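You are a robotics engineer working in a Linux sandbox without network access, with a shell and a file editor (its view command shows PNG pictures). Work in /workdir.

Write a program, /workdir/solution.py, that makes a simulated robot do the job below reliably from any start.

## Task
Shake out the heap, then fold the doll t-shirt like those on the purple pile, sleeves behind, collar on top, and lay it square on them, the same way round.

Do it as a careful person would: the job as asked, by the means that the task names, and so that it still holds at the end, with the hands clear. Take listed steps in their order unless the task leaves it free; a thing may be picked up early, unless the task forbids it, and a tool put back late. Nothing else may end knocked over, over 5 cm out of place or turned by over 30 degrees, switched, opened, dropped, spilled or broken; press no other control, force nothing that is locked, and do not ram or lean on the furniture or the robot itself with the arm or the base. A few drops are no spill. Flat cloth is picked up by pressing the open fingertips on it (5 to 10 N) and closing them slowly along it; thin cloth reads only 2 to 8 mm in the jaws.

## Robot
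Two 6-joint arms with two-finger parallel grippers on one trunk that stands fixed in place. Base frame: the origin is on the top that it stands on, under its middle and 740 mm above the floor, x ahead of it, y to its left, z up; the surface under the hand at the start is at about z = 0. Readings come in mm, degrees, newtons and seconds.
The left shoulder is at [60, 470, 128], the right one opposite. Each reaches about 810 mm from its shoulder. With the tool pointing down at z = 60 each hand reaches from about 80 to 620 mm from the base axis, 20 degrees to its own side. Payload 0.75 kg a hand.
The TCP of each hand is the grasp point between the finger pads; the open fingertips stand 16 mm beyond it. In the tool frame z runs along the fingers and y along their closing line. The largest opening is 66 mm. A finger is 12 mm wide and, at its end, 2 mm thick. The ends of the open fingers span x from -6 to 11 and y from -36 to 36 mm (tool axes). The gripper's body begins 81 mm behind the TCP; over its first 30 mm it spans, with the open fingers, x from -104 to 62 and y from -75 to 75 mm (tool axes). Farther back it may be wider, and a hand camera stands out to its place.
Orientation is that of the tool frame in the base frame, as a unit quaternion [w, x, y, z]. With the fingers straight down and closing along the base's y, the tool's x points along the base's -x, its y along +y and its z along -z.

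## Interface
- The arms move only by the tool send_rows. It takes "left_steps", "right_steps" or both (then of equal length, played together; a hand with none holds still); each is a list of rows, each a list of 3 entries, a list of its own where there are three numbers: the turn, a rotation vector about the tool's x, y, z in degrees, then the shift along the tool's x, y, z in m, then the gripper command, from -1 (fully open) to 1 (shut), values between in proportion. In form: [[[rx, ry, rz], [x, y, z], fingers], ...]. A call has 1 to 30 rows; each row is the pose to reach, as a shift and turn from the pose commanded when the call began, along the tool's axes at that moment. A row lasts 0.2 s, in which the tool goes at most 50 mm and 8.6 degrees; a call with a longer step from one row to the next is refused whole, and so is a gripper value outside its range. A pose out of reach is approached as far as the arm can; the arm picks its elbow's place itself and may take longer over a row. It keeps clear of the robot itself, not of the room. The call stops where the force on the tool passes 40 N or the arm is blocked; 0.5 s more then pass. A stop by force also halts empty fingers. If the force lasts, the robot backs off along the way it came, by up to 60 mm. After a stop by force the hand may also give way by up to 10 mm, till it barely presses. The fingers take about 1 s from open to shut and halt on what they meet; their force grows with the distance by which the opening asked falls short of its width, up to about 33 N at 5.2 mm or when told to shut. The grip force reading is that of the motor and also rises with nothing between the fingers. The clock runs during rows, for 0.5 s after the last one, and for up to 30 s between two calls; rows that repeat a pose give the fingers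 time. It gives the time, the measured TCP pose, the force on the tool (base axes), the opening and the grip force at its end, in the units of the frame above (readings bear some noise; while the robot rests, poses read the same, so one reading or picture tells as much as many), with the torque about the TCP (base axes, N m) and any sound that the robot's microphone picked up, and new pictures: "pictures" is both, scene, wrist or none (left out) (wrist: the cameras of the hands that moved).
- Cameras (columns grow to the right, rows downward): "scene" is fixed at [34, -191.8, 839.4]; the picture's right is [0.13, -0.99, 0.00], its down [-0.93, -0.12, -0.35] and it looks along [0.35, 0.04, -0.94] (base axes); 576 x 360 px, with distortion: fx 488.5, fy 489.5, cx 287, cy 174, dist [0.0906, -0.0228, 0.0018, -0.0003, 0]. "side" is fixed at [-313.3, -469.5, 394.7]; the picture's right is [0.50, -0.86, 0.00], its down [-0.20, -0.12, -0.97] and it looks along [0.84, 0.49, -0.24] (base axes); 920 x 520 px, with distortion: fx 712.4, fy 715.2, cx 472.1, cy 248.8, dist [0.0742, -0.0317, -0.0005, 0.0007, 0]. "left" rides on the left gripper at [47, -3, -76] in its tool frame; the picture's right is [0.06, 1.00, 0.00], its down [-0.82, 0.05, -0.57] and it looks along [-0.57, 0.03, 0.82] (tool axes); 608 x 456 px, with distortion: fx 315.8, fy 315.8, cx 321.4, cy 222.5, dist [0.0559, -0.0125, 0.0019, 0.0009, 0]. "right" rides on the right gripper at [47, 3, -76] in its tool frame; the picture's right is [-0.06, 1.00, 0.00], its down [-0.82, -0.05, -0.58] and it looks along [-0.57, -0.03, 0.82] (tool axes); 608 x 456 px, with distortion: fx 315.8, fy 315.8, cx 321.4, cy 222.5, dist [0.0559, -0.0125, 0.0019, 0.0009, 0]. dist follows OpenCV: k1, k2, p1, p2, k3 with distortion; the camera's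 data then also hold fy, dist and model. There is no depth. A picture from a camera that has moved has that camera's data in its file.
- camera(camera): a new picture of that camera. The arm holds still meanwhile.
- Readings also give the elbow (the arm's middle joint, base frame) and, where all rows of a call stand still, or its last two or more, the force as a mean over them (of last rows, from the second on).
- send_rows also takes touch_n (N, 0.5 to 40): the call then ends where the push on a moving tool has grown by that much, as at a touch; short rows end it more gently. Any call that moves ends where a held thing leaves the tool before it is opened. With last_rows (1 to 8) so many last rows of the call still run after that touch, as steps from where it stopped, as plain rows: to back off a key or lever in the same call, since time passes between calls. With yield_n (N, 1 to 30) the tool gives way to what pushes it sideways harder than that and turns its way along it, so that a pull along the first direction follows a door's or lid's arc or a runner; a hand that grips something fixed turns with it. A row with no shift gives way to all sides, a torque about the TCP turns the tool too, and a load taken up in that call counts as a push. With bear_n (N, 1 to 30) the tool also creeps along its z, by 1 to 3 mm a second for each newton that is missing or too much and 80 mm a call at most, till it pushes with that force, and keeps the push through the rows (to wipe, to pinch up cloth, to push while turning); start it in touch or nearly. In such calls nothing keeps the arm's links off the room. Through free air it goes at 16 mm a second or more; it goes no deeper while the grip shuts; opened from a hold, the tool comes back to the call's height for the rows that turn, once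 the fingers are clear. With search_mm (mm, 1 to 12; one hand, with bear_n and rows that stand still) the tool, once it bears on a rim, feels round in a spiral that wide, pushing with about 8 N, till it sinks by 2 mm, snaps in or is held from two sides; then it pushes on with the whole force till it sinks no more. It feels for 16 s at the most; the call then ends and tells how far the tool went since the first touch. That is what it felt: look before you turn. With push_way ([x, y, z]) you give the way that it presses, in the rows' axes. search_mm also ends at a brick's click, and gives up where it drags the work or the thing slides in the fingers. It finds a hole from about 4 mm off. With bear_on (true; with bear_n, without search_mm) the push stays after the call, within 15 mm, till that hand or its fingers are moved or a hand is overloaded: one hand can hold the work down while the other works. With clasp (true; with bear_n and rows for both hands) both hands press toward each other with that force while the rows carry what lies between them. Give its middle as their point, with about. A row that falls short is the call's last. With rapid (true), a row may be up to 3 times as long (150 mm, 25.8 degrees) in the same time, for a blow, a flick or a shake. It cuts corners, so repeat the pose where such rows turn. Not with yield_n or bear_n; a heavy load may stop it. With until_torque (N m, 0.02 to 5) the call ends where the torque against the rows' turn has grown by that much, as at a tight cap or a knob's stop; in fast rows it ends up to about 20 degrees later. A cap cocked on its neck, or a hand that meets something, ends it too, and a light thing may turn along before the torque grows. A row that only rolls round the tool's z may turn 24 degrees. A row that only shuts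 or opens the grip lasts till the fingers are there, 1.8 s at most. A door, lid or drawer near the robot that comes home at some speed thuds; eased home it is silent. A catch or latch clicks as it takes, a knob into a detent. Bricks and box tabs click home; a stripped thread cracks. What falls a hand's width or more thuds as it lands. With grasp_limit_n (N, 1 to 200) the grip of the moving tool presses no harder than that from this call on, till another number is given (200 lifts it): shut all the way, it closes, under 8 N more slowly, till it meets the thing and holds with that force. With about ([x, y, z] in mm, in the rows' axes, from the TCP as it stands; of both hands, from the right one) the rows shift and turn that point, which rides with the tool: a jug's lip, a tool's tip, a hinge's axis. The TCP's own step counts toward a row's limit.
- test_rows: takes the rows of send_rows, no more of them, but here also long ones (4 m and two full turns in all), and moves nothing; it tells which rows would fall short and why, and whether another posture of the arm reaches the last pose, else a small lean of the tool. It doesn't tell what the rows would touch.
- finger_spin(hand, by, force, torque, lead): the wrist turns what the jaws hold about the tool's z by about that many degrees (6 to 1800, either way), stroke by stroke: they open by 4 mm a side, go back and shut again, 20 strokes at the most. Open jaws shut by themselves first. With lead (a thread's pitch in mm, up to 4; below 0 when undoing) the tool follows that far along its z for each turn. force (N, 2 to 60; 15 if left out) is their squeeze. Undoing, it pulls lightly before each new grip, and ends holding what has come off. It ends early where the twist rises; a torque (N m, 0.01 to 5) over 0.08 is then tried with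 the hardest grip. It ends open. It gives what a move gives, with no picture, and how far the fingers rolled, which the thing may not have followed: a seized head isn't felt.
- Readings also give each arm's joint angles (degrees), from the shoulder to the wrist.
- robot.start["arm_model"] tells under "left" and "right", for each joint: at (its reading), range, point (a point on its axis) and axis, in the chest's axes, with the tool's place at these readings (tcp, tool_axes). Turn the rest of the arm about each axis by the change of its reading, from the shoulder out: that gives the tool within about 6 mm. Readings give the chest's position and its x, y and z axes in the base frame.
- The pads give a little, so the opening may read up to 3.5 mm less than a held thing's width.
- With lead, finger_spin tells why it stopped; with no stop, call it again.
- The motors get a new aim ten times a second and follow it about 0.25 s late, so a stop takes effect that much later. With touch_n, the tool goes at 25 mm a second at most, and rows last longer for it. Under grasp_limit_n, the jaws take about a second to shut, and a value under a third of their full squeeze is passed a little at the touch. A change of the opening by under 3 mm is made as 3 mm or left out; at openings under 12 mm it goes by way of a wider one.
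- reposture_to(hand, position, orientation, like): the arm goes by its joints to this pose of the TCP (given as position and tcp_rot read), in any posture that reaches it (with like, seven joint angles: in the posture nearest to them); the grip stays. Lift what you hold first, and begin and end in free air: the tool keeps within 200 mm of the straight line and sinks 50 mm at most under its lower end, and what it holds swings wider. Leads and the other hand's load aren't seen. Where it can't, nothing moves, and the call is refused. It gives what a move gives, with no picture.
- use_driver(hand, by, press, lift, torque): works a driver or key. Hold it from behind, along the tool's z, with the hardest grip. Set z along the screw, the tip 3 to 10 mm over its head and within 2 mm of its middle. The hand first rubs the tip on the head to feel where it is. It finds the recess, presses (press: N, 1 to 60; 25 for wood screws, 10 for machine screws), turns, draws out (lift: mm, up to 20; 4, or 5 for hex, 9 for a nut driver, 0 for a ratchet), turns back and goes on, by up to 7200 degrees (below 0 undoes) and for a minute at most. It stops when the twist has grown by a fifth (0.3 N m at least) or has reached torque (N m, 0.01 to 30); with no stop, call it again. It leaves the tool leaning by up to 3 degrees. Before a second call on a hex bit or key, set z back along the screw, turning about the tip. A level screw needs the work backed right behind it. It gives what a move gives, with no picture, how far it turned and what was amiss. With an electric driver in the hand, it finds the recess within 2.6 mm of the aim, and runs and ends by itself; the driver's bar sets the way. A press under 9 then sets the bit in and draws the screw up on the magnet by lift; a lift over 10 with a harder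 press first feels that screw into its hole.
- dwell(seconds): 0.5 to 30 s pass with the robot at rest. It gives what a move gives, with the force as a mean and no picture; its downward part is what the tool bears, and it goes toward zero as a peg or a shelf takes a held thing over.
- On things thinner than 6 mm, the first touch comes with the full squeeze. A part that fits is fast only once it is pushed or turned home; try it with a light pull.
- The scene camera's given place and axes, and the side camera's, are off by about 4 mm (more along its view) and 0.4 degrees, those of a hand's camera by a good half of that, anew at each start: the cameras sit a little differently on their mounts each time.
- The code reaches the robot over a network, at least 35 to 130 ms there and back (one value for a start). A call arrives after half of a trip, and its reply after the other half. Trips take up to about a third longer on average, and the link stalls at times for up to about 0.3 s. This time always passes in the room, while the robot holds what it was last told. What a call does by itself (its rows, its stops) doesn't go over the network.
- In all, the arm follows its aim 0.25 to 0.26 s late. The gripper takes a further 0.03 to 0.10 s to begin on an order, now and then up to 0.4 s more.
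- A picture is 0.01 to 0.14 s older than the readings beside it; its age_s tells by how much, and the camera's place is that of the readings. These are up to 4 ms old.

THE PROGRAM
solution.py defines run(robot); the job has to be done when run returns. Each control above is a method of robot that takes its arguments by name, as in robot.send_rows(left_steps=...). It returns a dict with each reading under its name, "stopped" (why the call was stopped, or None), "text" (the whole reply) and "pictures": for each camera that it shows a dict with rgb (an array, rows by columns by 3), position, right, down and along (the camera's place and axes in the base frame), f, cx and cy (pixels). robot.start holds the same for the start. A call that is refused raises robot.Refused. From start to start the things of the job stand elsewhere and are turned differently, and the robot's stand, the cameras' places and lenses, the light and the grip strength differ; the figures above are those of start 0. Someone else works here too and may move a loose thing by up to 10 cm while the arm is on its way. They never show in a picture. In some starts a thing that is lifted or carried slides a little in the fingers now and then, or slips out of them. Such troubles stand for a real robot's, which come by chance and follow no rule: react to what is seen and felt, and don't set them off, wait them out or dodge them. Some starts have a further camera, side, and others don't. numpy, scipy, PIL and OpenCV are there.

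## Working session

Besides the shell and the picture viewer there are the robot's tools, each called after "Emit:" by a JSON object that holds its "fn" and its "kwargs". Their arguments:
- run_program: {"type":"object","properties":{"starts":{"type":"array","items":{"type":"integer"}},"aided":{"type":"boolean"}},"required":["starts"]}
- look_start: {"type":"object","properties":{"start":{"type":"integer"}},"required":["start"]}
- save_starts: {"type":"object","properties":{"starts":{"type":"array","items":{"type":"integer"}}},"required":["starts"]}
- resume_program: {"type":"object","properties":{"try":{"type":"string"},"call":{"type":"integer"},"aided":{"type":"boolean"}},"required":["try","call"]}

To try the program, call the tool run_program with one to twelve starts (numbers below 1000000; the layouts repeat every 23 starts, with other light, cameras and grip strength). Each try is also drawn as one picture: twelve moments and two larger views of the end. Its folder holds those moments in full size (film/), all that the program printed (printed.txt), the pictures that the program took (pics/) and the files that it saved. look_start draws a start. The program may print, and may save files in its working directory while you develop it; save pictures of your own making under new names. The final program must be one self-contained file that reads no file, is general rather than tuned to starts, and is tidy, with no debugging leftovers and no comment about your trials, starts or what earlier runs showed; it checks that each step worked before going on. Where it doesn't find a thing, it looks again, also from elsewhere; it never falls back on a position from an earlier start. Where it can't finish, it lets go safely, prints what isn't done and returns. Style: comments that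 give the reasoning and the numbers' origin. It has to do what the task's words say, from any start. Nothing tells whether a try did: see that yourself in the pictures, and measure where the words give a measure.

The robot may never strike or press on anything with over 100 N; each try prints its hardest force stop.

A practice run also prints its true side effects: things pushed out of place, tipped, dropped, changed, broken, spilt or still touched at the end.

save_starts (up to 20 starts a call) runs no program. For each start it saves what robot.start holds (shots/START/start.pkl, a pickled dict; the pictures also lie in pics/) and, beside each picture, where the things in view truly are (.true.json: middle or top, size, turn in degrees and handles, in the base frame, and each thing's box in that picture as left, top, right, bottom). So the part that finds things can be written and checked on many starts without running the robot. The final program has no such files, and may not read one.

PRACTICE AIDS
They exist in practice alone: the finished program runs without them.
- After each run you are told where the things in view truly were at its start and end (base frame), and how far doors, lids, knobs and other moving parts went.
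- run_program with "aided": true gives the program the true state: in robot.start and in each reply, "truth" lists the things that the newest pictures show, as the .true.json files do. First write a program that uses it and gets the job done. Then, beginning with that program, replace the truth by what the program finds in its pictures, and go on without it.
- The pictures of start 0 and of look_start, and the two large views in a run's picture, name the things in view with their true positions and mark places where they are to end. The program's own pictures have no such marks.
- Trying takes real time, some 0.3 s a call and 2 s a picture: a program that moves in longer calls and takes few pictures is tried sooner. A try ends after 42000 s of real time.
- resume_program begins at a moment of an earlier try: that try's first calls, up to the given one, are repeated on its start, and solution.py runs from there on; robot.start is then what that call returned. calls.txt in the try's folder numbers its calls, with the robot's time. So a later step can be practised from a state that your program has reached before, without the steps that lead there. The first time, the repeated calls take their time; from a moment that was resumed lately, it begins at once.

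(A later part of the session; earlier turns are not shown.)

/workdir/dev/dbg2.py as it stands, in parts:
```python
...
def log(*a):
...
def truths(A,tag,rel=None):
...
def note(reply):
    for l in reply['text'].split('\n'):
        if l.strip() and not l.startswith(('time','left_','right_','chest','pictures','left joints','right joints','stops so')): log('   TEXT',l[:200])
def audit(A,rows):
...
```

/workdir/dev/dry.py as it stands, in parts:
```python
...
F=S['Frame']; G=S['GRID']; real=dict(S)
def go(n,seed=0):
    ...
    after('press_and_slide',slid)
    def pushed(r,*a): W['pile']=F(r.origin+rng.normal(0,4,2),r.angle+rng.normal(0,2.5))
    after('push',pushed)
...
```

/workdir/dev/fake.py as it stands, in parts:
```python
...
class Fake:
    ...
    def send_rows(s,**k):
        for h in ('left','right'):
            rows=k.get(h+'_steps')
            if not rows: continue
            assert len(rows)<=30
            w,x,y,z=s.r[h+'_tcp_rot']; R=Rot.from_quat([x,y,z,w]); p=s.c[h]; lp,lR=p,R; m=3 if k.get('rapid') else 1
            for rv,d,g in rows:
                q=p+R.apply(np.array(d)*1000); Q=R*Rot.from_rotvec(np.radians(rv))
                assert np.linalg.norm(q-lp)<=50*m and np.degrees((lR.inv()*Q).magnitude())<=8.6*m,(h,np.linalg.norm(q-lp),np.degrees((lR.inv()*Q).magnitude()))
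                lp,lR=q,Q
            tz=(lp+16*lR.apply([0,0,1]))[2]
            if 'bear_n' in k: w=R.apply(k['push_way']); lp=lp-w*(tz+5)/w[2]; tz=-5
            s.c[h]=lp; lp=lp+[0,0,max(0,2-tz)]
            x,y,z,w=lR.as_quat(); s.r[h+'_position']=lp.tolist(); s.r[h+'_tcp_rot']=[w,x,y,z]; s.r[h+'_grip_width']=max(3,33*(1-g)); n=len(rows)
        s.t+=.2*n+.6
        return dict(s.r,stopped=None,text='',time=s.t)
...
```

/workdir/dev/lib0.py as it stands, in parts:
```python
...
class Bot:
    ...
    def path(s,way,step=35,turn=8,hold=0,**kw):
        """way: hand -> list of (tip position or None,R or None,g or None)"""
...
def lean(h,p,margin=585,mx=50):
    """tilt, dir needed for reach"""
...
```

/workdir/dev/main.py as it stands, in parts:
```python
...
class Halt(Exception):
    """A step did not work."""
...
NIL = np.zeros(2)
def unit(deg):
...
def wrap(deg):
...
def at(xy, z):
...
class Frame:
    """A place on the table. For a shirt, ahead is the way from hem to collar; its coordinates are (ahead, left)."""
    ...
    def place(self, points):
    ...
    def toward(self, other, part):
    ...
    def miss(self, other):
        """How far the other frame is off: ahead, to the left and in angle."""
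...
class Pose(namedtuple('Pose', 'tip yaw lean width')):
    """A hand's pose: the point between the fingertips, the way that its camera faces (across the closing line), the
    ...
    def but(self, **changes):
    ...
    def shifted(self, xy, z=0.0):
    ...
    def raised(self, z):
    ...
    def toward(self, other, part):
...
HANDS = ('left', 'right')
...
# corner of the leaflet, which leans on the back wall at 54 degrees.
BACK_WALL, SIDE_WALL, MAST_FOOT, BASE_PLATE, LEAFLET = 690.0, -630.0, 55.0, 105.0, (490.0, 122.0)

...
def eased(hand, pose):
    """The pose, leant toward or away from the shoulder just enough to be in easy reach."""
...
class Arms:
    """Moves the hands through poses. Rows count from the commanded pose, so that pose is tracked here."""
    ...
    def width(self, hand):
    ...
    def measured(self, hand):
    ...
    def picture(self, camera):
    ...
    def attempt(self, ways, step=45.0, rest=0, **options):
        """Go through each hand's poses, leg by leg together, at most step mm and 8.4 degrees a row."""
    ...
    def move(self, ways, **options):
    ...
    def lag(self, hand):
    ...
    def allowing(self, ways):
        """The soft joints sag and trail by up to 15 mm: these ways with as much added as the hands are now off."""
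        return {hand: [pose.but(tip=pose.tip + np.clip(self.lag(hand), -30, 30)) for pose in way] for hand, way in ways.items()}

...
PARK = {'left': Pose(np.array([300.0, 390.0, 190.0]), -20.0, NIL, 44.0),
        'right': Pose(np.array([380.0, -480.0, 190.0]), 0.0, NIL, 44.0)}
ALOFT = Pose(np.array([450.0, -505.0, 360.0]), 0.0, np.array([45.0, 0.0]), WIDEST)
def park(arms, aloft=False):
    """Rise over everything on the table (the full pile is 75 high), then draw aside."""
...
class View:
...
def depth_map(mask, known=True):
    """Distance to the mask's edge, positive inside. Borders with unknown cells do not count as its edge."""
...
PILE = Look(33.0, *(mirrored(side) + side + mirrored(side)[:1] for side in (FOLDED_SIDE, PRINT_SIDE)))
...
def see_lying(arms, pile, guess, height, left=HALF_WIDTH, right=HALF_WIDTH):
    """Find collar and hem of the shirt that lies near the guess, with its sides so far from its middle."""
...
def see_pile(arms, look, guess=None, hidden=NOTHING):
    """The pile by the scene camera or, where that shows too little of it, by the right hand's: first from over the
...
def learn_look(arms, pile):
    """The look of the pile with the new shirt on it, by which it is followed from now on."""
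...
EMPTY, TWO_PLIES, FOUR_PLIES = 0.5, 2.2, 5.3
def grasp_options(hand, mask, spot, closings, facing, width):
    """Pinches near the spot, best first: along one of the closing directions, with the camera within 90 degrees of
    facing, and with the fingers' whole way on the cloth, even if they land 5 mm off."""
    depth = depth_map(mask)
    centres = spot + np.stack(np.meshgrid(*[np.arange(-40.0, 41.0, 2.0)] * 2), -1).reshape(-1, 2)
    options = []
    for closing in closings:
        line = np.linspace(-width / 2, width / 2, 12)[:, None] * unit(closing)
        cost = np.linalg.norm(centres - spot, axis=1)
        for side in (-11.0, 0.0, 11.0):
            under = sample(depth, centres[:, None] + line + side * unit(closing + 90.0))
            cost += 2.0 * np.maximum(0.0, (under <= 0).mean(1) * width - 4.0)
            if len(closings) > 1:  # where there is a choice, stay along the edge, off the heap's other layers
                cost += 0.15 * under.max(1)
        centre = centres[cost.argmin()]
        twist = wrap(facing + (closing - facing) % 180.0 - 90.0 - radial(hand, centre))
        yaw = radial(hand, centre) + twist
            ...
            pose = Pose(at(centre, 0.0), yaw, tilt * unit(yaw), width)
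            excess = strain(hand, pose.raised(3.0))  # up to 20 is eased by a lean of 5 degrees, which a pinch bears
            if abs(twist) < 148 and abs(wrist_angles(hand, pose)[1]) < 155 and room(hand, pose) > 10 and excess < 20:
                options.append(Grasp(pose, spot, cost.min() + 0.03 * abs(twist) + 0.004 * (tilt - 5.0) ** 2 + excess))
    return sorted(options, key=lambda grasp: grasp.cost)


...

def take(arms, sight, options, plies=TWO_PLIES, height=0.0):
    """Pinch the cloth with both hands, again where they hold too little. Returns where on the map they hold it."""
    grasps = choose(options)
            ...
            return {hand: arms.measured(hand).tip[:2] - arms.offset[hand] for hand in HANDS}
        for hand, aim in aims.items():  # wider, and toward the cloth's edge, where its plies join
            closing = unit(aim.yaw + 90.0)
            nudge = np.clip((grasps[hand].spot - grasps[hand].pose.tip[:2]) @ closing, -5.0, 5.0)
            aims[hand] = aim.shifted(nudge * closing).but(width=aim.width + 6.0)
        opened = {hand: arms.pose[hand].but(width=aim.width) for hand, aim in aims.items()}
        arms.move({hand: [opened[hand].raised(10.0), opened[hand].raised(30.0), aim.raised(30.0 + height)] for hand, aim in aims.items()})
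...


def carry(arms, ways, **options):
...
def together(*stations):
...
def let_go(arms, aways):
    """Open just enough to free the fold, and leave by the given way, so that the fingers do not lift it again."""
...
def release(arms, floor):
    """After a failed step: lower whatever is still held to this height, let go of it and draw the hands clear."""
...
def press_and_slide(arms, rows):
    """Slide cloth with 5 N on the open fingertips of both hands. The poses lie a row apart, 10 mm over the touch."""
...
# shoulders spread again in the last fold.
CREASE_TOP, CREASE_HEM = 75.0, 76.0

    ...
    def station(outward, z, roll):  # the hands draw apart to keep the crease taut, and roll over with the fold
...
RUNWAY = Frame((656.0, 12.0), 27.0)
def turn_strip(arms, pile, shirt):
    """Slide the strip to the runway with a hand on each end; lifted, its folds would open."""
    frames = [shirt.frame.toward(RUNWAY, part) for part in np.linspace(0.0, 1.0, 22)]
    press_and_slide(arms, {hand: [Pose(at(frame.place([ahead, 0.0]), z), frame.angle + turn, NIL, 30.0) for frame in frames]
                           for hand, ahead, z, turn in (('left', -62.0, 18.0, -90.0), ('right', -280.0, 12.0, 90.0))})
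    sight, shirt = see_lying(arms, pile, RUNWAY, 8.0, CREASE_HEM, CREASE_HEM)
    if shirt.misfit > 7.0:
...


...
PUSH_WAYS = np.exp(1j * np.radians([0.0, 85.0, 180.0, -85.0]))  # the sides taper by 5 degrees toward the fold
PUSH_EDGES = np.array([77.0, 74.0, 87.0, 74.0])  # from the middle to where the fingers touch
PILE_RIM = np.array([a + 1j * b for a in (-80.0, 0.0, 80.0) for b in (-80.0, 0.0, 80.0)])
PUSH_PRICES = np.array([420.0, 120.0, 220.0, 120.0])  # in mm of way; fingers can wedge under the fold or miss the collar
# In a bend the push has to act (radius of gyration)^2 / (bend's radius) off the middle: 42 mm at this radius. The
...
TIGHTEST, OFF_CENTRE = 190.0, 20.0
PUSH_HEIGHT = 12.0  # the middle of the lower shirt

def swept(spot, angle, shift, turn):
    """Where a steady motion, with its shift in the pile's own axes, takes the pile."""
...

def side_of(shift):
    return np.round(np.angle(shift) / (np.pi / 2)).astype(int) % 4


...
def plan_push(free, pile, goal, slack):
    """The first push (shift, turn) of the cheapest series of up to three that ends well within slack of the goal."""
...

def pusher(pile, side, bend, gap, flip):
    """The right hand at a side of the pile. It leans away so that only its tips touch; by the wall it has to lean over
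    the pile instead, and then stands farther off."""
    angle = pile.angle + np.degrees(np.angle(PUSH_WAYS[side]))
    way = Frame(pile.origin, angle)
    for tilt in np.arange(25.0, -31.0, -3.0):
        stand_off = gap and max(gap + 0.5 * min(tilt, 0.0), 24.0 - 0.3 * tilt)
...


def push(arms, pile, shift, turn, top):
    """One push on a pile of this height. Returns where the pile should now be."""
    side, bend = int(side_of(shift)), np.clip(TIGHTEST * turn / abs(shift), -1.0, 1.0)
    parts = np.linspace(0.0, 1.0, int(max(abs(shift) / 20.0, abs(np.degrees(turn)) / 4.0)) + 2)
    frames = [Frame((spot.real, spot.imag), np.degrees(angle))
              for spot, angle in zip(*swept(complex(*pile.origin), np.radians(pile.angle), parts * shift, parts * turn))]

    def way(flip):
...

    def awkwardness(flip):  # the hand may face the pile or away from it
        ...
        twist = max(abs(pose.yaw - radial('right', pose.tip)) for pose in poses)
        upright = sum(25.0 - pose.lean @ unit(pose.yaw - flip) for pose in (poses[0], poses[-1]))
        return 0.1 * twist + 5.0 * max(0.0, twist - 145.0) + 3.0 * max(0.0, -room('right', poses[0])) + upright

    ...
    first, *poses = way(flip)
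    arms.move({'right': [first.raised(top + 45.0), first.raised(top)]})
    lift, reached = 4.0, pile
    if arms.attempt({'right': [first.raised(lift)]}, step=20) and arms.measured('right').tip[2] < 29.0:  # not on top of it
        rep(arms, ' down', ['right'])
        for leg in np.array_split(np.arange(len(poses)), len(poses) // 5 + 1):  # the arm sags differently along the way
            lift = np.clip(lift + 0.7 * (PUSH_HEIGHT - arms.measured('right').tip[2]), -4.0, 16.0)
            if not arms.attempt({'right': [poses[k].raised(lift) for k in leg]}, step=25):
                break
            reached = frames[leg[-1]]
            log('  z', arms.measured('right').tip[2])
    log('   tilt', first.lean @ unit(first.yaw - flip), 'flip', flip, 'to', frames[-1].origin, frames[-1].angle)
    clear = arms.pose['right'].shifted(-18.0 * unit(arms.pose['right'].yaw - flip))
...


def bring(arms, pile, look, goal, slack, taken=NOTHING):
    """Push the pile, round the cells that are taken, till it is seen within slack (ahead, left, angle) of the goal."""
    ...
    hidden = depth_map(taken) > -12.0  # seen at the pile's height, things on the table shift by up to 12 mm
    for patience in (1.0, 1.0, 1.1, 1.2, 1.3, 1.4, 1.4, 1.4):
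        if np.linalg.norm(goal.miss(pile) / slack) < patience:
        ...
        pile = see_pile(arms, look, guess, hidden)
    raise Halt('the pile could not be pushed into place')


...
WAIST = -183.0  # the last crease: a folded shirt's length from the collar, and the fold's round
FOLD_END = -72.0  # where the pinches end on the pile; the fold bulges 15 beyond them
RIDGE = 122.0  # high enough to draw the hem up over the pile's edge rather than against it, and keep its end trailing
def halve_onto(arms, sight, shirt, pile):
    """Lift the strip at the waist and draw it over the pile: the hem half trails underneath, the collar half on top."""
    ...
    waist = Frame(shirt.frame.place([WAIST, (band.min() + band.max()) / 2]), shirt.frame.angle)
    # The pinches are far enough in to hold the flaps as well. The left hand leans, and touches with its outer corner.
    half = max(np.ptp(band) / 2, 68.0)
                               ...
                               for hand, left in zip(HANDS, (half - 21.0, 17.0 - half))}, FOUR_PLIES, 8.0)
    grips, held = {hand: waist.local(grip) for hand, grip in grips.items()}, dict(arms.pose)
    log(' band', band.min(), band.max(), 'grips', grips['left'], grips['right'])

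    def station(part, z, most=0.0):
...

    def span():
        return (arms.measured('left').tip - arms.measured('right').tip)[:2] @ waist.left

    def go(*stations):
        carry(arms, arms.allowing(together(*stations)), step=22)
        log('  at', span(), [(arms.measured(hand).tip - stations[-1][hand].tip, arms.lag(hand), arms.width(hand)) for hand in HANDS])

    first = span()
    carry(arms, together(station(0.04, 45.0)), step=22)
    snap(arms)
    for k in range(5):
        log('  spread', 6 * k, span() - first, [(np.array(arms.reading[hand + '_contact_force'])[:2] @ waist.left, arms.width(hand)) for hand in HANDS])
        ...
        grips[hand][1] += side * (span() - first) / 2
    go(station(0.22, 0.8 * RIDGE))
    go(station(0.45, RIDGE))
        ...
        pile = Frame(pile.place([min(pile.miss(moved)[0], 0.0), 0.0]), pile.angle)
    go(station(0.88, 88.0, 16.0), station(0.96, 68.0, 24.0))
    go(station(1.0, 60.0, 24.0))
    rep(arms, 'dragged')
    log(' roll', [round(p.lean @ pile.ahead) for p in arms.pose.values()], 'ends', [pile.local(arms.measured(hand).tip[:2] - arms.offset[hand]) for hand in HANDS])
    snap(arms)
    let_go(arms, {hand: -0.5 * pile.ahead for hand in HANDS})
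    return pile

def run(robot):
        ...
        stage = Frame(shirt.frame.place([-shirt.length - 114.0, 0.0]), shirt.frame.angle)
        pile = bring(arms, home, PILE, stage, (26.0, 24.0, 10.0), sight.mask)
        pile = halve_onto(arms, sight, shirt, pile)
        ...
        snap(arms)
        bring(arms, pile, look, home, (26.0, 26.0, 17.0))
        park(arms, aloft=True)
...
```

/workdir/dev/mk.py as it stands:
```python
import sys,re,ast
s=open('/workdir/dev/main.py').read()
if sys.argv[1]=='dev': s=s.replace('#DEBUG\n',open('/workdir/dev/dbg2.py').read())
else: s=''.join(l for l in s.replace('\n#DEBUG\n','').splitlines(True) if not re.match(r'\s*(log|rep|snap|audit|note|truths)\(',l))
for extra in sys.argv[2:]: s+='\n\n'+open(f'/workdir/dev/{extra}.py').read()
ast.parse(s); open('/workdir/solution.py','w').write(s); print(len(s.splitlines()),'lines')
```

```bash
cd /workdir && python3 - <<'E'
s=open('dev/main.py').read()
def sub(a,b,n=1):
    global s
    assert s.count(a)==n,(a,s.count(a)); s=s.replace(a,b)
sub("np.clip(self.lag(hand), -30, 30)","np.clip(self.lag(hand), -40, 40)")
sub("sag and trail by up to 15 mm","sag and trail, at full reach by 30 mm")
sub("def take(arms, sight, options, plies=TWO_PLIES, height=0.0):","def take(arms, sight, options, plies=TWO_PLIES, height=0.0, nudges=None):")
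sub("""        for hand, aim in aims.items():  # wider, and toward the cloth's edge, where its plies join
            closing = unit(aim.yaw + 90.0)
            nudge = np.clip((grasps[hand].spot - grasps[hand].pose.tip[:2]) @ closing, -5.0, 5.0)
            aims[hand] = aim.shifted(nudge * closing).but(width=aim.width + 6.0)
""","""        for hand, aim in aims.items():  # wider and, unless told otherwise, toward the cloth's edge, where its plies join
            closing = unit(aim.yaw + 90.0)
            nudge = np.clip((grasps[hand].spot - grasps[hand].pose.tip[:2]) @ closing, -5.0, 5.0) * closing
            aims[hand] = aim.shifted(nudges[hand] if nudges else nudge).but(width=aim.width + 6.0)
""")
sub("CREASE_TOP, CREASE_HEM = 75.0, 76.0","CREASE_TOP, CREASE_HEM = 78.0, 68.0")
sub("""    frames = [shirt.frame.toward(RUNWAY, part) for part in np.linspace(0.0, 1.0, 22)]
    press_and_slide(arms, {hand: [Pose(at(frame.place([ahead, 0.0]), z), frame.angle + turn, NIL, 30.0) for frame in frames]
                           for hand, ahead, z, turn in (('left', -62.0, 18.0, -90.0), ('right', -280.0, 12.0, 90.0))})
""","""    frames = {part: shirt.frame.toward(RUNWAY, part) for part in np.linspace(0.0, 1.0, 22)}
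    # The hands draw 14 mm apart on the way, which keeps the strip straight.
    press_and_slide(arms, {hand: [Pose(at(frame.place([ahead + part * apart, 0.0]), z), frame.angle + turn, NIL, 30.0) for part, frame in frames.items()]
                           for hand, ahead, apart, z, turn in (('left', -62.0, 7.0, 18.0, -90.0), ('right', -280.0, -7.0, 12.0, 90.0))})
""")
a=s.index("    # The pinches are far enough in to hold the flaps as well."); b=s.index("    grips, held = {hand: waist.local")
s=s[:a]+"""    # The pinches are near the edges, so that the crease stays straight, but far enough in to hold the flaps as well.
    # The left hand leans, and touches with its outer corner.
    half = max(np.ptp(band) / 2, 68.0)
    options = {hand: grasp_options(hand, sight.mask, waist.place([0.0, left]), [waist.angle], waist.angle - 90.0, 52.0)
               for hand, left in zip(HANDS, (half - 27.0, 21.0 - half))}
    grips = take(arms, sight, options, FOUR_PLIES, 8.0, {'left': -7.0 * waist.left, 'right': 7.0 * waist.left})
"""+s[b:]
a=s.index("    def span():"); b=s.index("    go(station(0.22, 0.8 * RIDGE))")
s=s[:a]+"""    def go(*stations):
        carry(arms, arms.allowing(together(*stations)), step=22)
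        log('  at', [(arms.measured(hand).tip - stations[-1][hand].tip, arms.width(hand)) for hand in HANDS])

    # The pinches have gathered some cloth sideways too; 7 mm outward each makes the crease taut.
    grips = {hand: grips[hand] + [0.0, outward] for hand, outward in zip(HANDS, (7.0, -7.0))}
    carry(arms, together(station(0.04, 50.0)), step=22)
"""+s[b:]
# upright pushes
sub("""def pusher(pile, side, bend, gap, flip):
    \"\"\"The right hand at a side of the pile. It leans away so that only its tips touch; by the wall it has to lean over
    the pile instead, and then stands farther off.\"\"\"""","""def pusher(pile, side, bend, gap, flip):
    \"\"\"The right hand at a side of the pile. The fingers' faces stand upright, so that they meet all its shirts and wedge
    under none; by the wall the hand has to lean over the pile, and then stands farther off.\"\"\"""")
sub("for tilt in np.arange(25.0, -31.0, -3.0):","for tilt in np.arange(10.0, -31.0, -2.5):")
sub("upright = sum(25.0 - pose.lean","upright = sum(10.0 - pose.lean")
sub("PUSH_HEIGHT = 12.0  # the middle of the lower shirt","PUSH_HEIGHT = 7.0  # under the middle of the lowest shirt")
sub("PUSH_EDGES = np.array([77.0, 74.0, 87.0, 74.0])","PUSH_EDGES = np.array([82.0, 78.0, 87.0, 78.0])")
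sub("PUSH_PRICES = np.array([420.0, 120.0, 220.0, 120.0])  # in mm of way; fingers can wedge under the fold or miss the collar","PUSH_PRICES = np.array([140.0, 120.0, 200.0, 120.0])  # in mm of way; the fingers can miss the collar's points")
a=s.index("    arms.move({'right': [first.raised(top + 45.0), first.raised(top)]})"); b=s.index("    log('   tilt'")
s=s[:a]+"""    arms.move({'right': [first.raised(top + 45.0), first.raised(top)]})
    reached = pile
    if arms.attempt(arms.allowing({'right': [first.raised(4.0)]}), step=20) and arms.measured('right').tip[2] < 29.0:  # not on top of it
        log(' down', arms.measured('right').tip - first.tip)
        for leg in np.array_split(np.arange(len(poses)), len(poses) // 4 + 1):  # the arm sags differently along the way
            if not arms.attempt(arms.allowing({'right': [poses[k] for k in leg]}), step=25):
                break
            reached = frames[leg[-1]]
            log('  e', arms.measured('right').tip - poses[leg[-1]].tip)
"""+s[b:]
sub("for patience in (1.0, 1.0, 1.1, 1.2, 1.3, 1.4, 1.4, 1.4):","for patience in (1.0, 1.0, 1.0, 1.0, 1.2, 1.4, 1.6, 1.8, 2.0):")
sub("bring(arms, pile, look, home, (26.0, 26.0, 17.0))","bring(arms, pile, look, home, (16.0, 16.0, 8.0))")
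sub("pile = bring(arms, home, PILE, stage, (26.0, 24.0, 10.0), sight.mask)","pile = bring(arms, home, PILE, stage, (22.0, 16.0, 8.0), sight.mask)")
open('dev/main.py','w').write(s)
E
cat > dev/e_halve.py <<'E'
def snap(A):
    try: A.picture('side')
    except Exception as e: pass
def run(robot):
    arms=Arms(robot); arms.pose={'left':PARK['left'],'right':eased('right',ALOFT)}
    try:
        pile=Frame(RUNWAY.place([-338-114.,0]),27)
        sight,shirt=see_lying(arms,pile,RUNWAY,8.0,CREASE_HEM,CREASE_HEM)
        shirt=shirt._replace(frame=Frame(shirt.frame.origin,25.5))
        pile=see_pile(arms,PILE,pile,depth_map(sight.mask)>-12)
        pile=halve_onto(arms,sight,shirt,pile)
        look=learn_look(arms,pile)
        truths(arms,'LAID'); truths(arms,' rel',pile)
        snap(arms)
        bring(arms,pile,look,Frame((398,-457),-22),(16.,16.,8.))
        park(arms,aloft=True); arms.picture('scene'); truths(arms,'END'); snap(arms)
    except Halt as why:
        log('HALT',why); release(arms,60.)
E
python3 dev/mk.py dev; cat dev/dryall.sh; sh dev/dryall.sh | sed -E "s/np.float64//g; s/ +/ /g" | cut -c1-150 | tr '\n' ';' | sed 's/==/\n==/g' | cut -c1-620
```

```text
1040 lines
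seq 0 22 | xargs -P 2 -n 12 python3 /workdir/dev/dry.py q 2>&1 | awk '/^==/{printf "\n%s %s:",$2,$3;next}{printf "|%s",$0}' | sed -E 's/ +/ /g; s/plan [0-9.]+ //g; s/, /,/g; s/ends \[[^|]*//; s/BROUGHT[^|]*/B/g; s/(\([0-9],[0-9-]+,[0-9-]+\)),\([^]]*\]/\1/g; s/[][]//g; s/\| /|/g' | cut -c1-260
;12 201:|(1,292,18)|B|NEAR 11.4 489 -42 -5 525 -114 18|roll 17,24 |(3,200,-34)|(3,95,16)|B;13 201:|(1,192,28)|(1,150,-32)|B|NEAR 16.0 464 -20 -5 507 -104 18|NEAR 5.3 467 -26 -5 504 -97 18|roll 12,16 |NEAR 16.3 149 -168 105 197 -248 105|NEAR ;14 214:|(2,136,20)|(1,242,29)|B|NEAR 11.4 473 -37 -5 514 -115 18|roll 12,12 |NEAR 19.8 155 -180 105 200 -271 105|NEAR 19.8 155 -180 105 200 -271 105|(;15 130:|(1,189,27)|B|HALT the two hands cannot both reach the shirt;16 210:|NEAR 13.8 315 -45 18 462 -138 96|(2,97,29)|(1,207,27)|B|NEAR 11.8 474 -31 -5 517 -108 18|roll 16,12 |(0,97,7)|(3,288,-64)|B;17 223:|(1,181,45)|(1,59,-1
```

```bash
cd /workdir && sed -i 's/max(3,33\*(1-g))/max(6,33*(1-g))/' dev/fake.py && sh dev/dryall.sh; python3 dev/dry.py v 15 | tail -5 | cut -c1-200
```

```text
12 183:|(1,292,18)|B|roll 18,24 |(3,200,-34)|(3,95,16)|B
13 183:|(1,192,28)|(1,150,-32)|B|roll 8,14 |(3,339,-1)|B
14 196:|(2,136,20)|(1,242,29)|B|roll 12,10 |(0,82,24)|(3,365,-81)|B|Not done: the two hands cannot both reach the shirt
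15 130:|(1,189,27)|B|HALT the two hands cannot both reach the shirt
16 192:|NEAR 13.8 315 -45 18  462 -138 96|(2,97,29)|(1,207,27)|B|roll 16,11 |(0,97,7)|(3,288,-64)|B
17 205:|(1,181,45)|(1,59,-11)|B|roll 16,11 |(3,231,-37)|(1,35,2)|(3,35,3)|B
18 195:|(2,69,15)|(1,284,2)|B|roll 16,11 |(3,97,14)|(3,198,-33)|B
19 185:|(1,136,20)|(1,221,-22)|B|roll 8,9 |(3,352,-2)|B
20 189:|(2,97,22)|(1,163,28)|B|roll 16,11 |(0,82,6)|(3,220,-51)|B
21 190:|(2,97,14)|(1,148,33)|B|roll 14,20 |(0,82,6)|(3,232,-53)|B
22 183:|(1,252,-1)|B|roll 4,13 |(3,115,-17)|(3,135,20)|B
0 196:|NEAR 19.7 329 -48 18  472 -150 99|(1,162,-12)|(1,125,18)|B|roll 12,12 |(3,136,-41)|(3,153,35)|B
1 200:|(2,136,20)|(1,262,23)|B|roll 8,8 |(3,115,26)|(3,237,-71)|B
2 192:|(1,125,-2)|(1,140,18)|B|roll 8,13 |(2,58,-4)|(3,241,-10)|B
3 182:|(1,275,18)|B|roll 12,14 |(3,136,-30)|(3,138,10)|B
4 182:|NEAR 19.3 253 -87 18  396 -195 82|(1,175,50)|(1,117,-7)|B|roll 20,12 |(3,286,-37)|B
5 196:|(1,169,42)|(1,115,-15)|B|roll 4,14 |(3,143,-3)|(3,136,-16)|B|Not done: the two hands cannot both reach the shirt
6 141:|(2,82,12)|(1,203,36)|B|HALT the two hands cannot both reach the shirt
7 194:|(1,136,20)|(1,155,-26)|B|roll 8,6 |(3,208,17)|(3,80,0)|B
8 195:|(2,97,7)|(1,265,37)|B|roll 12,9 |(3,82,12)|(3,228,-52)|B
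9 181:|(1,115,26)|(1,112,-23)|B|roll 5,24 |(3,227,-7)|B
10 198:|(2,115,17)|(1,283,31)|B|roll 8,9 |(3,115,17)|(3,243,-68)|B
11 197:|(2,97,14)|(1,246,38)|B|roll 12,9 |(3,89,19)|(3,218,-62)|B
  e [-0  0  0]
   tilt 10.0 flip 0.0 to [ 284 -221] 33.9
BROUGHT 1.0 [ 7 -2 -2] 126.4
HALT the two hands cannot both reach the shirt
```

```bash
cd /workdir && cat > /tmp/d.py <<'E'
import sys; sys.path.insert(0,'/workdir/dev')
import dry; from dry import *
oc=dry.real['choose']
def ch(options):
    try: return oc(options)
    except Exception:
        for h in options: print(h,[(g.pose.tip[:2],round(g.pose.yaw),round(g.pose.lean@S['unit'](g.pose.yaw))) for g in options[h]])
        print(max([S['clearance'](a.pose,b.pose) for a in options['left'] for b in options['right']],default=None)); raise
dry.real['choose']=ch
for n in (15,6): go(n)
E
python3 /tmp/d.py | sed 's/array//g' | cut -c1-500
```

```text
left [(([481., -33.]), -58, 25), (([481., -33.]), -58, 30), (([481., -33.]), -58, 35), (([481., -33.]), -58, 20), (([481., -33.]), -58, 40), (([481., -33.]), -58, 45)]
right []
None
Not done: the two hands cannot both reach the shirt
left [(([480., -30.]), -58, 20), (([480., -30.]), -58, 25), (([480., -30.]), -58, 30), (([480., -30.]), -58, 35), (([480., -30.]), -58, 40), (([480., -30.]), -58, 45)]
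right []
None
Not done: the two hands cannot both reach the shirt
```

```bash
cd /workdir && sed -i 's/# up to 20 is eased by a lean of 5 degrees, which a pinch bears/# up to 30 is eased by a lean of 8 degrees, which a pinch just bears/; s/room(hand, pose) > 10 and excess < 20/room(hand, pose) > 10 and excess < 30/' dev/main.py && python3 dev/mk.py dev && python3 dev/dry.py q 15 6 | tr '\n' '|' | cut -c1-700; python3 dev/mk.py dev e_halve
```

```text
1040 lines
== 15 180 s cpu 3|  plan 386.4 [(1, 189, 27)]|BROUGHT 1.0 [ 7 -2 -2] 126.4| roll [17, 19] ends [([-70,  63]), ([-72, -65])]|  plan 475.7 [(3, 118, -29), (3, 69, 5)]|  plan 210.1 [(3, 74, 6)]|BROUGHT 1.0 [-0 -3 -1] 178.8|== 6 191 s cpu 3|  plan 642.5 [(2, 82, 12), (1, 206, 34)]|  plan 364.9 [(1, 203, 36)]|BROUGHT 1.0 [3 2 1] 138.0| roll [13, 17] ends [([-70,  62]), ([-72, -64])]|  plan 616.5 [(0, 58, 0), (3, 263, -47)]|  plan 426.6 [(3, 261, -52)]|BROUGHT 1.0 [ 1  2 -1] 190.2|
1060 lines
```

Emit:
{"fn": "resume_program", "kwargs": {"try": "032_start118", "call": 88, "aided": true}}

```text
start 118: the program ran to its end; ended at 295 s after 75 calls; force stops 1, the hardest at 40 N; side effects: doll pile was pushed out of place; picture: runs/034_start118/film.png
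truly, at the start (base frame, mm): purple doll t-shirt middle [383.0, -135.0, 21.0], its own corners (two of the hem, then the upper outer ends) [[299.0, -189.0, 2.0], [351.0, -192.0, 21.0], [444.0, -242.0, 3.0], [380.0, -35.0, 1.0]], the middle of its top edge [455.0, -192.0, 8.0], 27% lying open; blue eye middle [314.0, 353.0, 64.0], turned -90.0 degrees; blue eye middle [314.0, 317.0, 64.0], turned -90.0 degrees; leaflet middle [589.0, 335.0, 133.0], turned -90.0 degrees; folded doll t-shirt middle [301.0, -444.0, 30.0], turned -82.0 degrees; folded doll t-shirt middle [311.0, -435.0, 10.0], turned -85.0 degrees; scrap tray middle [235.0, 200.0, 11.0], turned -86.0 degrees
truly, at the end (base frame, mm): purple doll t-shirt middle [411.0, -450.0, 53.0], its own corners (two of the hem, then the upper outer ends) [[516.0, -443.0, 51.0], [439.0, -538.0, 51.0], [452.0, -471.0, 45.0], [438.0, -484.0, 54.0]], the middle of its top edge [491.0, -486.0, 46.0], 30% lying open; blue eye middle [314.0, 353.0, 64.0], turned -90.0 degrees; blue eye middle [314.0, 317.0, 64.0], turned -90.0 degrees; scrap tray middle [235.0, 200.0, 11.0], turned -86.0 degrees; leaflet middle [589.0, 335.0, 133.0], turned -90.0 degrees; folded doll t-shirt middle [416.0, -454.0, 30.0], turned -116.0 degrees; folded doll t-shirt middle [407.0, -456.0, 10.0], turned -118.0 degrees
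```

```bash
cd /workdir; cat > dev/cat.sh <<'E'
sed -E "s/np.float64//g; s/([0-9]\.[0-9])[0-9]+/\1/g; s/ +/ /g; s/\[ /[/g; s/, /,/g; s/\{'.*//; s/\(\[/[/g; s/\]\)/]/g" $1 | grep -vE "^(LOOK|STACK)" | tr '\n' ';' | sed -E 's/; ?(plan|pinch|MID|END|LAID|dragged|grasp)/\n\1/g' | cut -c1-${2:-420}
E
sh dev/cat.sh runs/034_start118/log.txt; python3 dev/sides.py 034 118 0,1,2,3,4 "(300,-220,60)" 260 3 500
```

```text
 fill [672 -53] [-8 10] 0.9;lying [648 12] 27.0 2.0 | [303 -178] 37.0 3.7 | 28.9 393.4;PILE [259 -171] 18.0 3.0 0.9
grasp [('left',[462,-25],-64,[17,-36]),('right',[505,-114],-64,[-2,5])]; offset right [4 -18] 97.4; STRAIN left 4.6 [463 -20 -2] -64.5 [17 -36]
pinch t=201.9 | l [462 -27 2] e=[-5 -7 7] w=6.6 | r [512 -127 0] e=[1 1 7] w=7.3; miss [[-0,-2],[3,5]]; band -73.4 73.3 grips [-1 45] [4 -49]; at [([-2,1,-6],5.9),([4,0,3],7.0)]; at [([1,-2,-2],5.9),([-1,-1,3],7.0)]; at [([2,-0,4],5.9),([1,-0,5],7.0)]
MID [0 -1 -2] 2.2; true rel [[-7,-11,1],[-1,-9,-1]]; at [([-1,1,12],5.9),([-1,-1,5],7.0)]; at [([1,-1,7],5.9),([-0,1,3],7.0)]
dragged t=210.6 | l [174 -145 67] e=[-2 -2 -6] w=5.9 | r [216 -262 63] e=[0 2 2] w=7.0; roll [16,17] ends [[-72,50],[-67,-55]]
LAID 
plan 743.9 [(3,192,-57),(0,188,15)]; down [-0 -0 3]; e [-14 9 -6]; e [9 -8 -4]; e [1 -1 3]; e [0 2 -1]; e [1 -1 2]; tilt 10.0 flip 180.0 to [239 -354] -40.0;PILE [227 -330] -46.0 3.5 1.0; true rel [[7,-10,3],[5,-4,5]]
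plan 404.4 [(0,213,22)]; down [-1 1 5]; e [-2 1 -4]; e [-1 3 1]; e [-4 1 1]; TEXT stopped in row 3 (right hand): the force on the tool passed its limit at 40 N (the readings are from after the stop); the commanded pose is now the measured one; tilt 10.0 flip 0.0 to [400 -453] -24.0;PILE [357 -432] -37.0 4.2 1.0; true rel [[9,-12,5],[3,-9,4]]
plan 255.0 [(0,48,13)]; down [1 2 5]; e [-4 -1 -3]; e [-1 2 -2]; tilt 10.0 flip 0.0 to [398 -457] -24.0;PILE [393 -458] -30.0 4.4 1.0; true rel [[11,-11,3],[6,-10,2]]
plan 351.0 [(1,25,3),(3,21,2)]; down [0 1 3]; e [-6 -3 -3]; tilt 0.0 flip 0.0 to [407 -437] -26.2;PILE [417 -436] -30.0 4.3 1.0; true rel [[8,-10,3],[1,-20,1]]
plan 265.1 [(3,26,5)]; down [-0 0 2]; e [-1 6 -5]; tilt 10.0 flip 180.0 to [402 -459] -24.0;PILE [414 -441] -29.0 4.2 1.0; true rel [[8,-10,3],[1,-16,1]]
plan 259.3 [(3,21,5)]; down [-0 1 3]; e [2 7 -5]; tilt 10.0 flip 180.0 to [402 -459] -24.0;PILE [413 -440] -28.0 4.1 1.0; true rel [[9,-11,2],[2,-17,0]];BROUGHT 1.6 [7 21 -6] 292.9
END pile [416 -454] -26.0 lower [[-7,-6,-2]] corners [[-84,-69,49],[49,-95,33],[81,80,45],[-78,72,55]] oc [[85,54,51],[57,-65,51],[40,1,45],[33,-17,54]] neck [[81,4,46]] centre [[-6,1,53]] top 78.0 ;
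```

View /workdir/view/a.png

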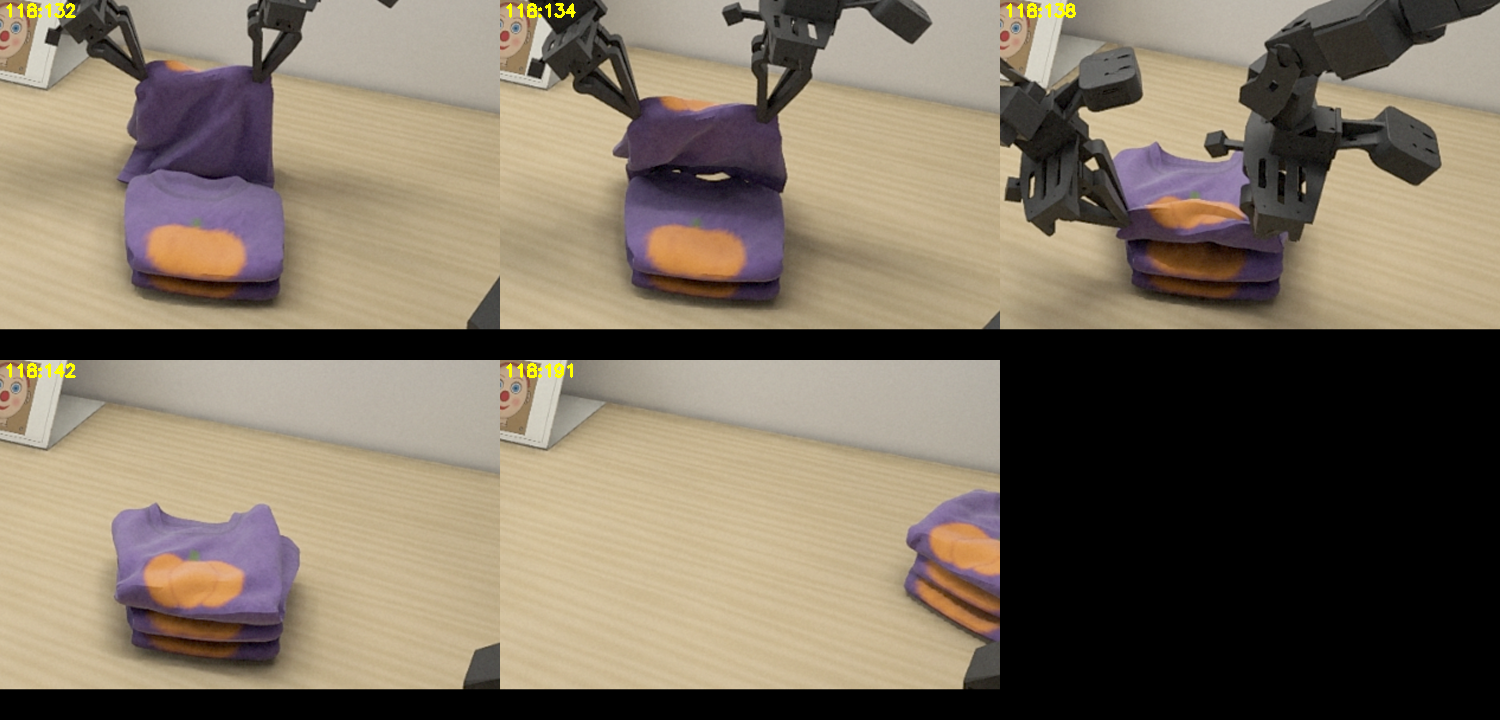

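```bash
cd /workdir && for r in 031 032; do for f in runs/${r}_start*/log.txt; do grep -B3 -A1 "TEXT stopped" $f | sed -E "s/ +/ /g; s/\[ /[/g; s/\(the readings.*//; s/the force on the tool passed its limit//" | tr '\n' ';' | sed "s|^|$f |; s/runs.//; s/.log.txt//" | cut -c1-330; grep -q "TEXT stopped" $f && echo; done; done; grep -n "force" runs/034_start118/calls.txt | head; grep -E "^pinch" runs/032_start1*/log.txt | grep -oE "r \[ *-?[0-9]+ +-?[0-9]+ +-?[0-9]+\]" | tr -d '[]r' | awk '{print $1,$2,$3}' | python3 -c "
import sys,numpy as np
a=np.array([l.split() for l in sys.stdin],float); r=np.hypot(a[:,0]-60,a[:,1]+470)
for lo,hi in((0,350),(350,450),(450,520),(520,700)): m=(r>lo)&(r<=hi); print(lo,hi,m.sum(),np.percentile(a[m,2],[0,10,50,90,100]))"
```

```text
031_start103  true rel [([2, 19, 0]), ([6, 5, -1])]; plan 358.6 [(0, 35, -5), (2, 31, -2)]; down t=242.2 | r [268 -439 8] e=[-2 1 -3] w=66.0; TEXT stopped in row 4 (right hand):  at 40 N ;HALT a move was stopped: stopped in row 4 (right hand):  at 40 N ;

031_start109 pinch t=150.8 | l [457 8 12] e=[2 0 7] w=6.2 | r [493 -99 4] e=[8 2 7] w=4.7; band -60.8 72.5 grips {'left': ([-179, 57]), 'right': ([-183, -45])};HIGH 150.0; TEXT stopped in row 4 (right hand): the held thing left the tool; the commanded pose is now the measured one;HALT a move was stopped: stopped in row 4 (right 

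031_start110  grasp [('left', ([312, -130]), -27, ([27, -14])), ('right', ([448, -258]), 13, ([5, 1]))]; offset left [14 14] 99.7; offset right [12 2] 99.7; TEXT stopped in row 10 (left hand): the held thing left the tool; the commanded pose is now the measured one;pinch t=20.0 | l [321 -117 2] e=[0 -6 7] w=0.4 | r [460 -247 3] 

031_start152 LAID {'name': 'purple doll t-shirt', 'centre': [230.0, -136.0, 55.0], 'corners': [[154.0, -76.0, 47.0], [166.0, -218.0, 57.0], [319.0, -197.0, 57.0], [303.0, -49.0, 53.0]], 'top_z': 76.0, 'own_corners': [[323.0, -93.0, 38.0], [289.0, -182.0, 50.0], [287.0, -113.0, 56.0], [249.0, -92.0, 59.0]], 'lies_open': 0.28, 'ne

032_start118  true rel [([-5, -13, -1]), ([2, -10, -2])]; plan 281.0 [(1, 133, 14)]; down t=161.4 | r [289 -429 21] e=[-2 -1 5] w=66.1; TEXT stopped in row 5 (right hand):  at 40 N ; tilt 25.0 flip 0.0 to [240 -182] 25.5;

032_start122  z 5.8; z 14.5; z 17.4; TEXT stopped in row 4 (right hand):  at 40 N ; tilt 25.0 flip 180.0 to [432 -409] 46.5;

032_start125 PILE [164 -238] 101.0 6.1 1.0; plan 744.8 [(3, 412, -125)]; down t=291.4 | r [36 -248 14] e=[-3 5 -2] w=65.7; TEXT stopped in row 5 (right hand):  at 40 N ; tilt 25.0 flip 180.0 to [390 -485] -24.0;

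0 350 14 [0. 2. 3. 4. 4.]
350 450 17 [1. 2. 3. 4. 4.]
450 520 5 [0.  0.8 3.  3.  3. ]
520 700 19 [-2.  -0.2  5.   6.  13. ]
```

```bash
cd /workdir; python3 dev/sides.py 034 118 3 "(250,-180,45)" 130 1 640; cp view/a.png /tmp/s1.png; python3 dev/ends.py 034 118 laid scene 1 .585 b; python3 dev/ends.py 034 118 end scene 1 .585 c; python3 dev/mont.py view/a.png 3 1 /tmp/s1.png view/b.png view/c.png
```

```text
(no output)
```

View /workdir/view/a.png

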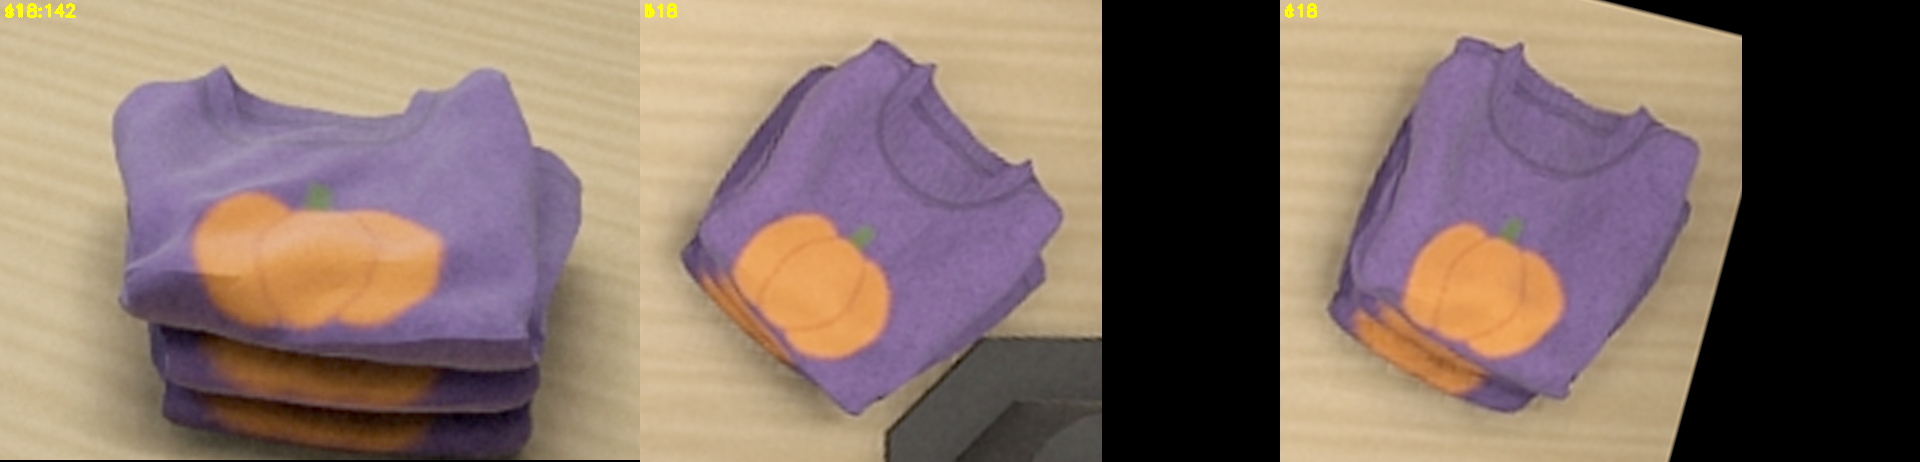

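```bash
cd /workdir && python3 - <<'E'
s=open('dev/main.py').read()
def sub(a,b,n=1):
    global s
    assert s.count(a)==n,(a,s.count(a)); s=s.replace(a,b)
sub("690.0, -630.0, 55.0, 105.0, (490.0, 122.0)","690.0, -630.0, 55.0, 118.0, (490.0, 122.0)")
a=s.index("    arms.move({'right': [first.raised(top + 45.0), first.raised(top)]})"); b=s.index("def bring(")
s=s[:a]+"""    arms.move({'right': [first.raised(top + 45.0), first.raised(top)]})
    done = arms.attempt({'right': [first.raised(arms.lag('right')[2] + 2.0)]}, step=20) and arms.measured('right').tip[2] < 20.0
    log(' down', arms.measured('right').tip - first.tip)
    # The arm sinks by some 5 mm once it moves sideways, and sags and trails differently along the way. Its friction
    # changes sides as the joints reverse, so only a part of each new lag is taken up.
    trim = at(NIL, arms.lag('right')[2] + 7.0)
    for leg in np.array_split(np.arange(len(poses)), len(poses) // 4 + 1):
        done = done and arms.attempt({'right': [poses[k].but(tip=poses[k].tip + trim) for k in leg]}, step=25)
        trim += [0.4, 0.4, 0.7] * (arms.lag('right') - trim)
        log('  e', arms.measured('right').tip - poses[leg[-1]].tip, np.linalg.norm(arms.reading['right_contact_force']))
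    log('   tilt', first.lean @ unit(first.yaw - flip), 'flip', flip)
    clear = arms.pose['right'].shifted(-18.0 * unit(arms.pose['right'].yaw - flip))
    arms.move({'right': [clear, clear.raised(top + 30.0)]}, step=30)
    return done


"""+s[b:]
sub('''"""One push on a pile of this height. Returns where the pile should now be."""''','''"""One push on a pile of this height. False where the hand came down on top of it or was stopped."""''')
sub("""    frames = [Frame((spot.real, spot.imag), np.degrees(angle))
              for spot, angle in zip(*swept(complex(*pile.origin), np.radians(pile.angle), parts * shift, parts * turn))]
""","""    frames = [pushed(pile, part * shift, part * turn) for part in parts]
""")
sub("""def side_of(shift):""","""def pushed(pile, shift, turn):
    spot, angle = swept(complex(*pile.origin), np.radians(pile.angle), shift, turn)
    return Frame((spot.real, spot.imag), np.degrees(angle))


def side_of(shift):""")
a=s.index("    for patience in (1.0, 1.0, 1.0"); b=s.index("    raise Halt('the pile could not be pushed into place')")
s=s[:a]+"""    offset, twist = arms.offset['right'], 0.0  # from the pile as it is seen to the pile as the hand meets it
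    for patience in (1.0, 1.0, 1.0, 1.0, 1.2, 1.4, 1.6, 1.8, 2.0):
        if np.linalg.norm(goal.miss(pile) / slack) < patience:
            log('BROUGHT', patience, goal.miss(pile), arms.reading['time'])
            return pile
        shift, turn = plan_push(free, pile, goal, slack)
        done = push(arms, Frame(pile.origin + offset, pile.angle + twist), shift, turn, look.face + 18.0)
        aim = pushed(pile, shift, turn)
        pile = see_pile(arms, look, aim, hidden)
        log('  off', aim.miss(pile), 'with', offset, twist)
        if done:  # what this push fell short by is allowed for in the next
            way = unit(aim.angle + np.degrees(np.angle(shift)))
            offset = offset + np.clip(0.7 * (aim.origin - pile.origin) @ way, -8.0, 8.0) * way
            twist += np.clip(0.6 * wrap(aim.angle - pile.angle), -4.0, 4.0)
"""+s[b:]
sub("""    go(station(0.88, 88.0, 16.0), station(0.96, 68.0, 24.0))
    go(station(1.0, 60.0, 24.0))
""","""    go(station(0.86, 88.0, 16.0), station(0.94, 60.0, 24.0))
    go(station(1.0, 54.0, 24.0))
""")
sub("""    let_go(arms, {hand: -0.5 * pile.ahead for hand in HANDS})
""","""    # The open fingers leave over the fold, and so sweep the pinched ridge down.
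    leaving = together(station(1.0, 56.0, 24.0), station(1.04, 64.0, 24.0), station(1.1, 66.0, 24.0), station(1.11, 110.0))
    arms.move(arms.allowing({hand: [pose.but(width=26.0) for pose in way] for hand, way in leaving.items()}), step=14)
""")
sub("FOLD_END = -72.0","FOLD_END = -69.0")
open('dev/main.py','w').write(s)
d=open('dev/dbg2.py').read()
d=d.replace("log('   TEXT',l[:200])","log('   TEXT',l[:60],np.array(reply.get('right_contact_force',0)),np.array(reply.get('right_position',0)))")
open('dev/dbg2.py','w').write(d)
d=open('dev/dry.py').read()
d=d.replace("def pushed(r,*a): W['pile']=F(r.origin+rng.normal(0,4,2),r.angle+rng.normal(0,2.5))","def pushed(r,arms,pile,shift,turn,top): r=S['pushed'](pile,shift,turn); W['pile']=F(r.origin+rng.normal(0,3,2),r.angle+rng.normal(0,2))")
open('dev/dry.py','w').write(d)
e=open('dev/e_halve.py').read()
open('dev/e_halve2.py','w').write(''.join(l for l in e.splitlines(True) if 'bring(' not in l and "'END'" not in l))
E
python3 dev/mk.py dev; sh dev/dryall.sh;  python3 dev/mk.py dev e_halve2
```

```text
1055 lines

12 184:|(1,292,18)|B|roll 18,24 |(3,196,-34)|(3,93,15)|B
13 184:|(1,192,28)|(1,147,-32)|B|roll 12,20 |(3,341,1)|B
14 208:|(2,136,20)|(1,246,34)|(1,14,0)|B|roll 16,17 |(0,82,18)|(3,382,-72)|B
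15 180:|(1,189,27)|B|roll 18,23 |(3,131,-33)|(3,64,10)|B
16 195:|NEAR 13.8 315 -45 18  462 -138 96|(2,97,29)|(1,207,28)|B|roll 12,15 |(0,82,12)|(3,297,-72)|B
17 206:|(1,181,45)|(1,60,-11)|B|roll 20,18 |(3,235,-38)|(1,16,2)|(3,16,1)|B
18 196:|(2,69,15)|(1,283,0)|B|roll 16,14 |(3,97,14)|(3,199,-29)|B
19 186:|(1,136,20)|(1,221,-21)|B|roll 12,15 |(3,353,-3)|B
20 191:|(2,97,22)|(1,165,27)|B|roll 12,9 |(0,115,-8)|(3,202,-40)|B
21 192:|(2,97,14)|(1,140,33)|B|roll 15,22 |(0,89,2)|(3,235,-49)|B
22 185:|(1,252,-1)|B|roll 4,17 |(3,136,-20)|(3,125,23)|B
0 198:|NEAR 19.7 329 -48 18  472 -150 99|(1,162,-12)|(1,131,18)|B|roll 12,14 |(3,174,-41)|(3,112,33)|B
1 212:|(2,136,20)|(1,263,23)|B|roll 12,8 |(3,115,26)|(0,29,0)|(3,244,-68)|B
2 192:|(1,125,-2)|(1,135,18)|B|roll 8,15 |(3,273,-22)|(2,60,7)|B
3 184:|(1,275,18)|B|roll 8,14 |(3,135,-29)|(3,137,9)|B
4 184:|NEAR 19.3 253 -87 18  396 -195 82|(1,175,50)|(1,123,-7)|B|roll 20,14 |(3,285,-37)|B
5 185:|(1,169,42)|(1,117,-15)|B|roll 8,17 |(3,280,-23)|B
6 192:|(2,82,12)|(1,207,36)|B|roll 13,22 |(0,49,3)|(3,252,-52)|B
7 182:|(1,136,20)|(1,156,-25)|B|roll 4,8 |(3,289,11)|B
8 195:|(2,97,7)|(1,270,37)|B|roll 16,13 |(3,136,0)|(3,167,-39)|B
9 206:|(1,115,26)|(1,117,-21)|(1,29,-6)|(3,28,0)|B|roll 23,19 |(3,235,2)|B
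10 201:|(2,115,17)|(1,287,31)|B|roll 8,10 |(3,97,22)|(3,255,-73)|B
11 209:|(2,97,14)|(1,248,38)|B|roll 12,11 |(3,82,18)|(0,25,0)|(3,240,-65)|B
1073 lines
```

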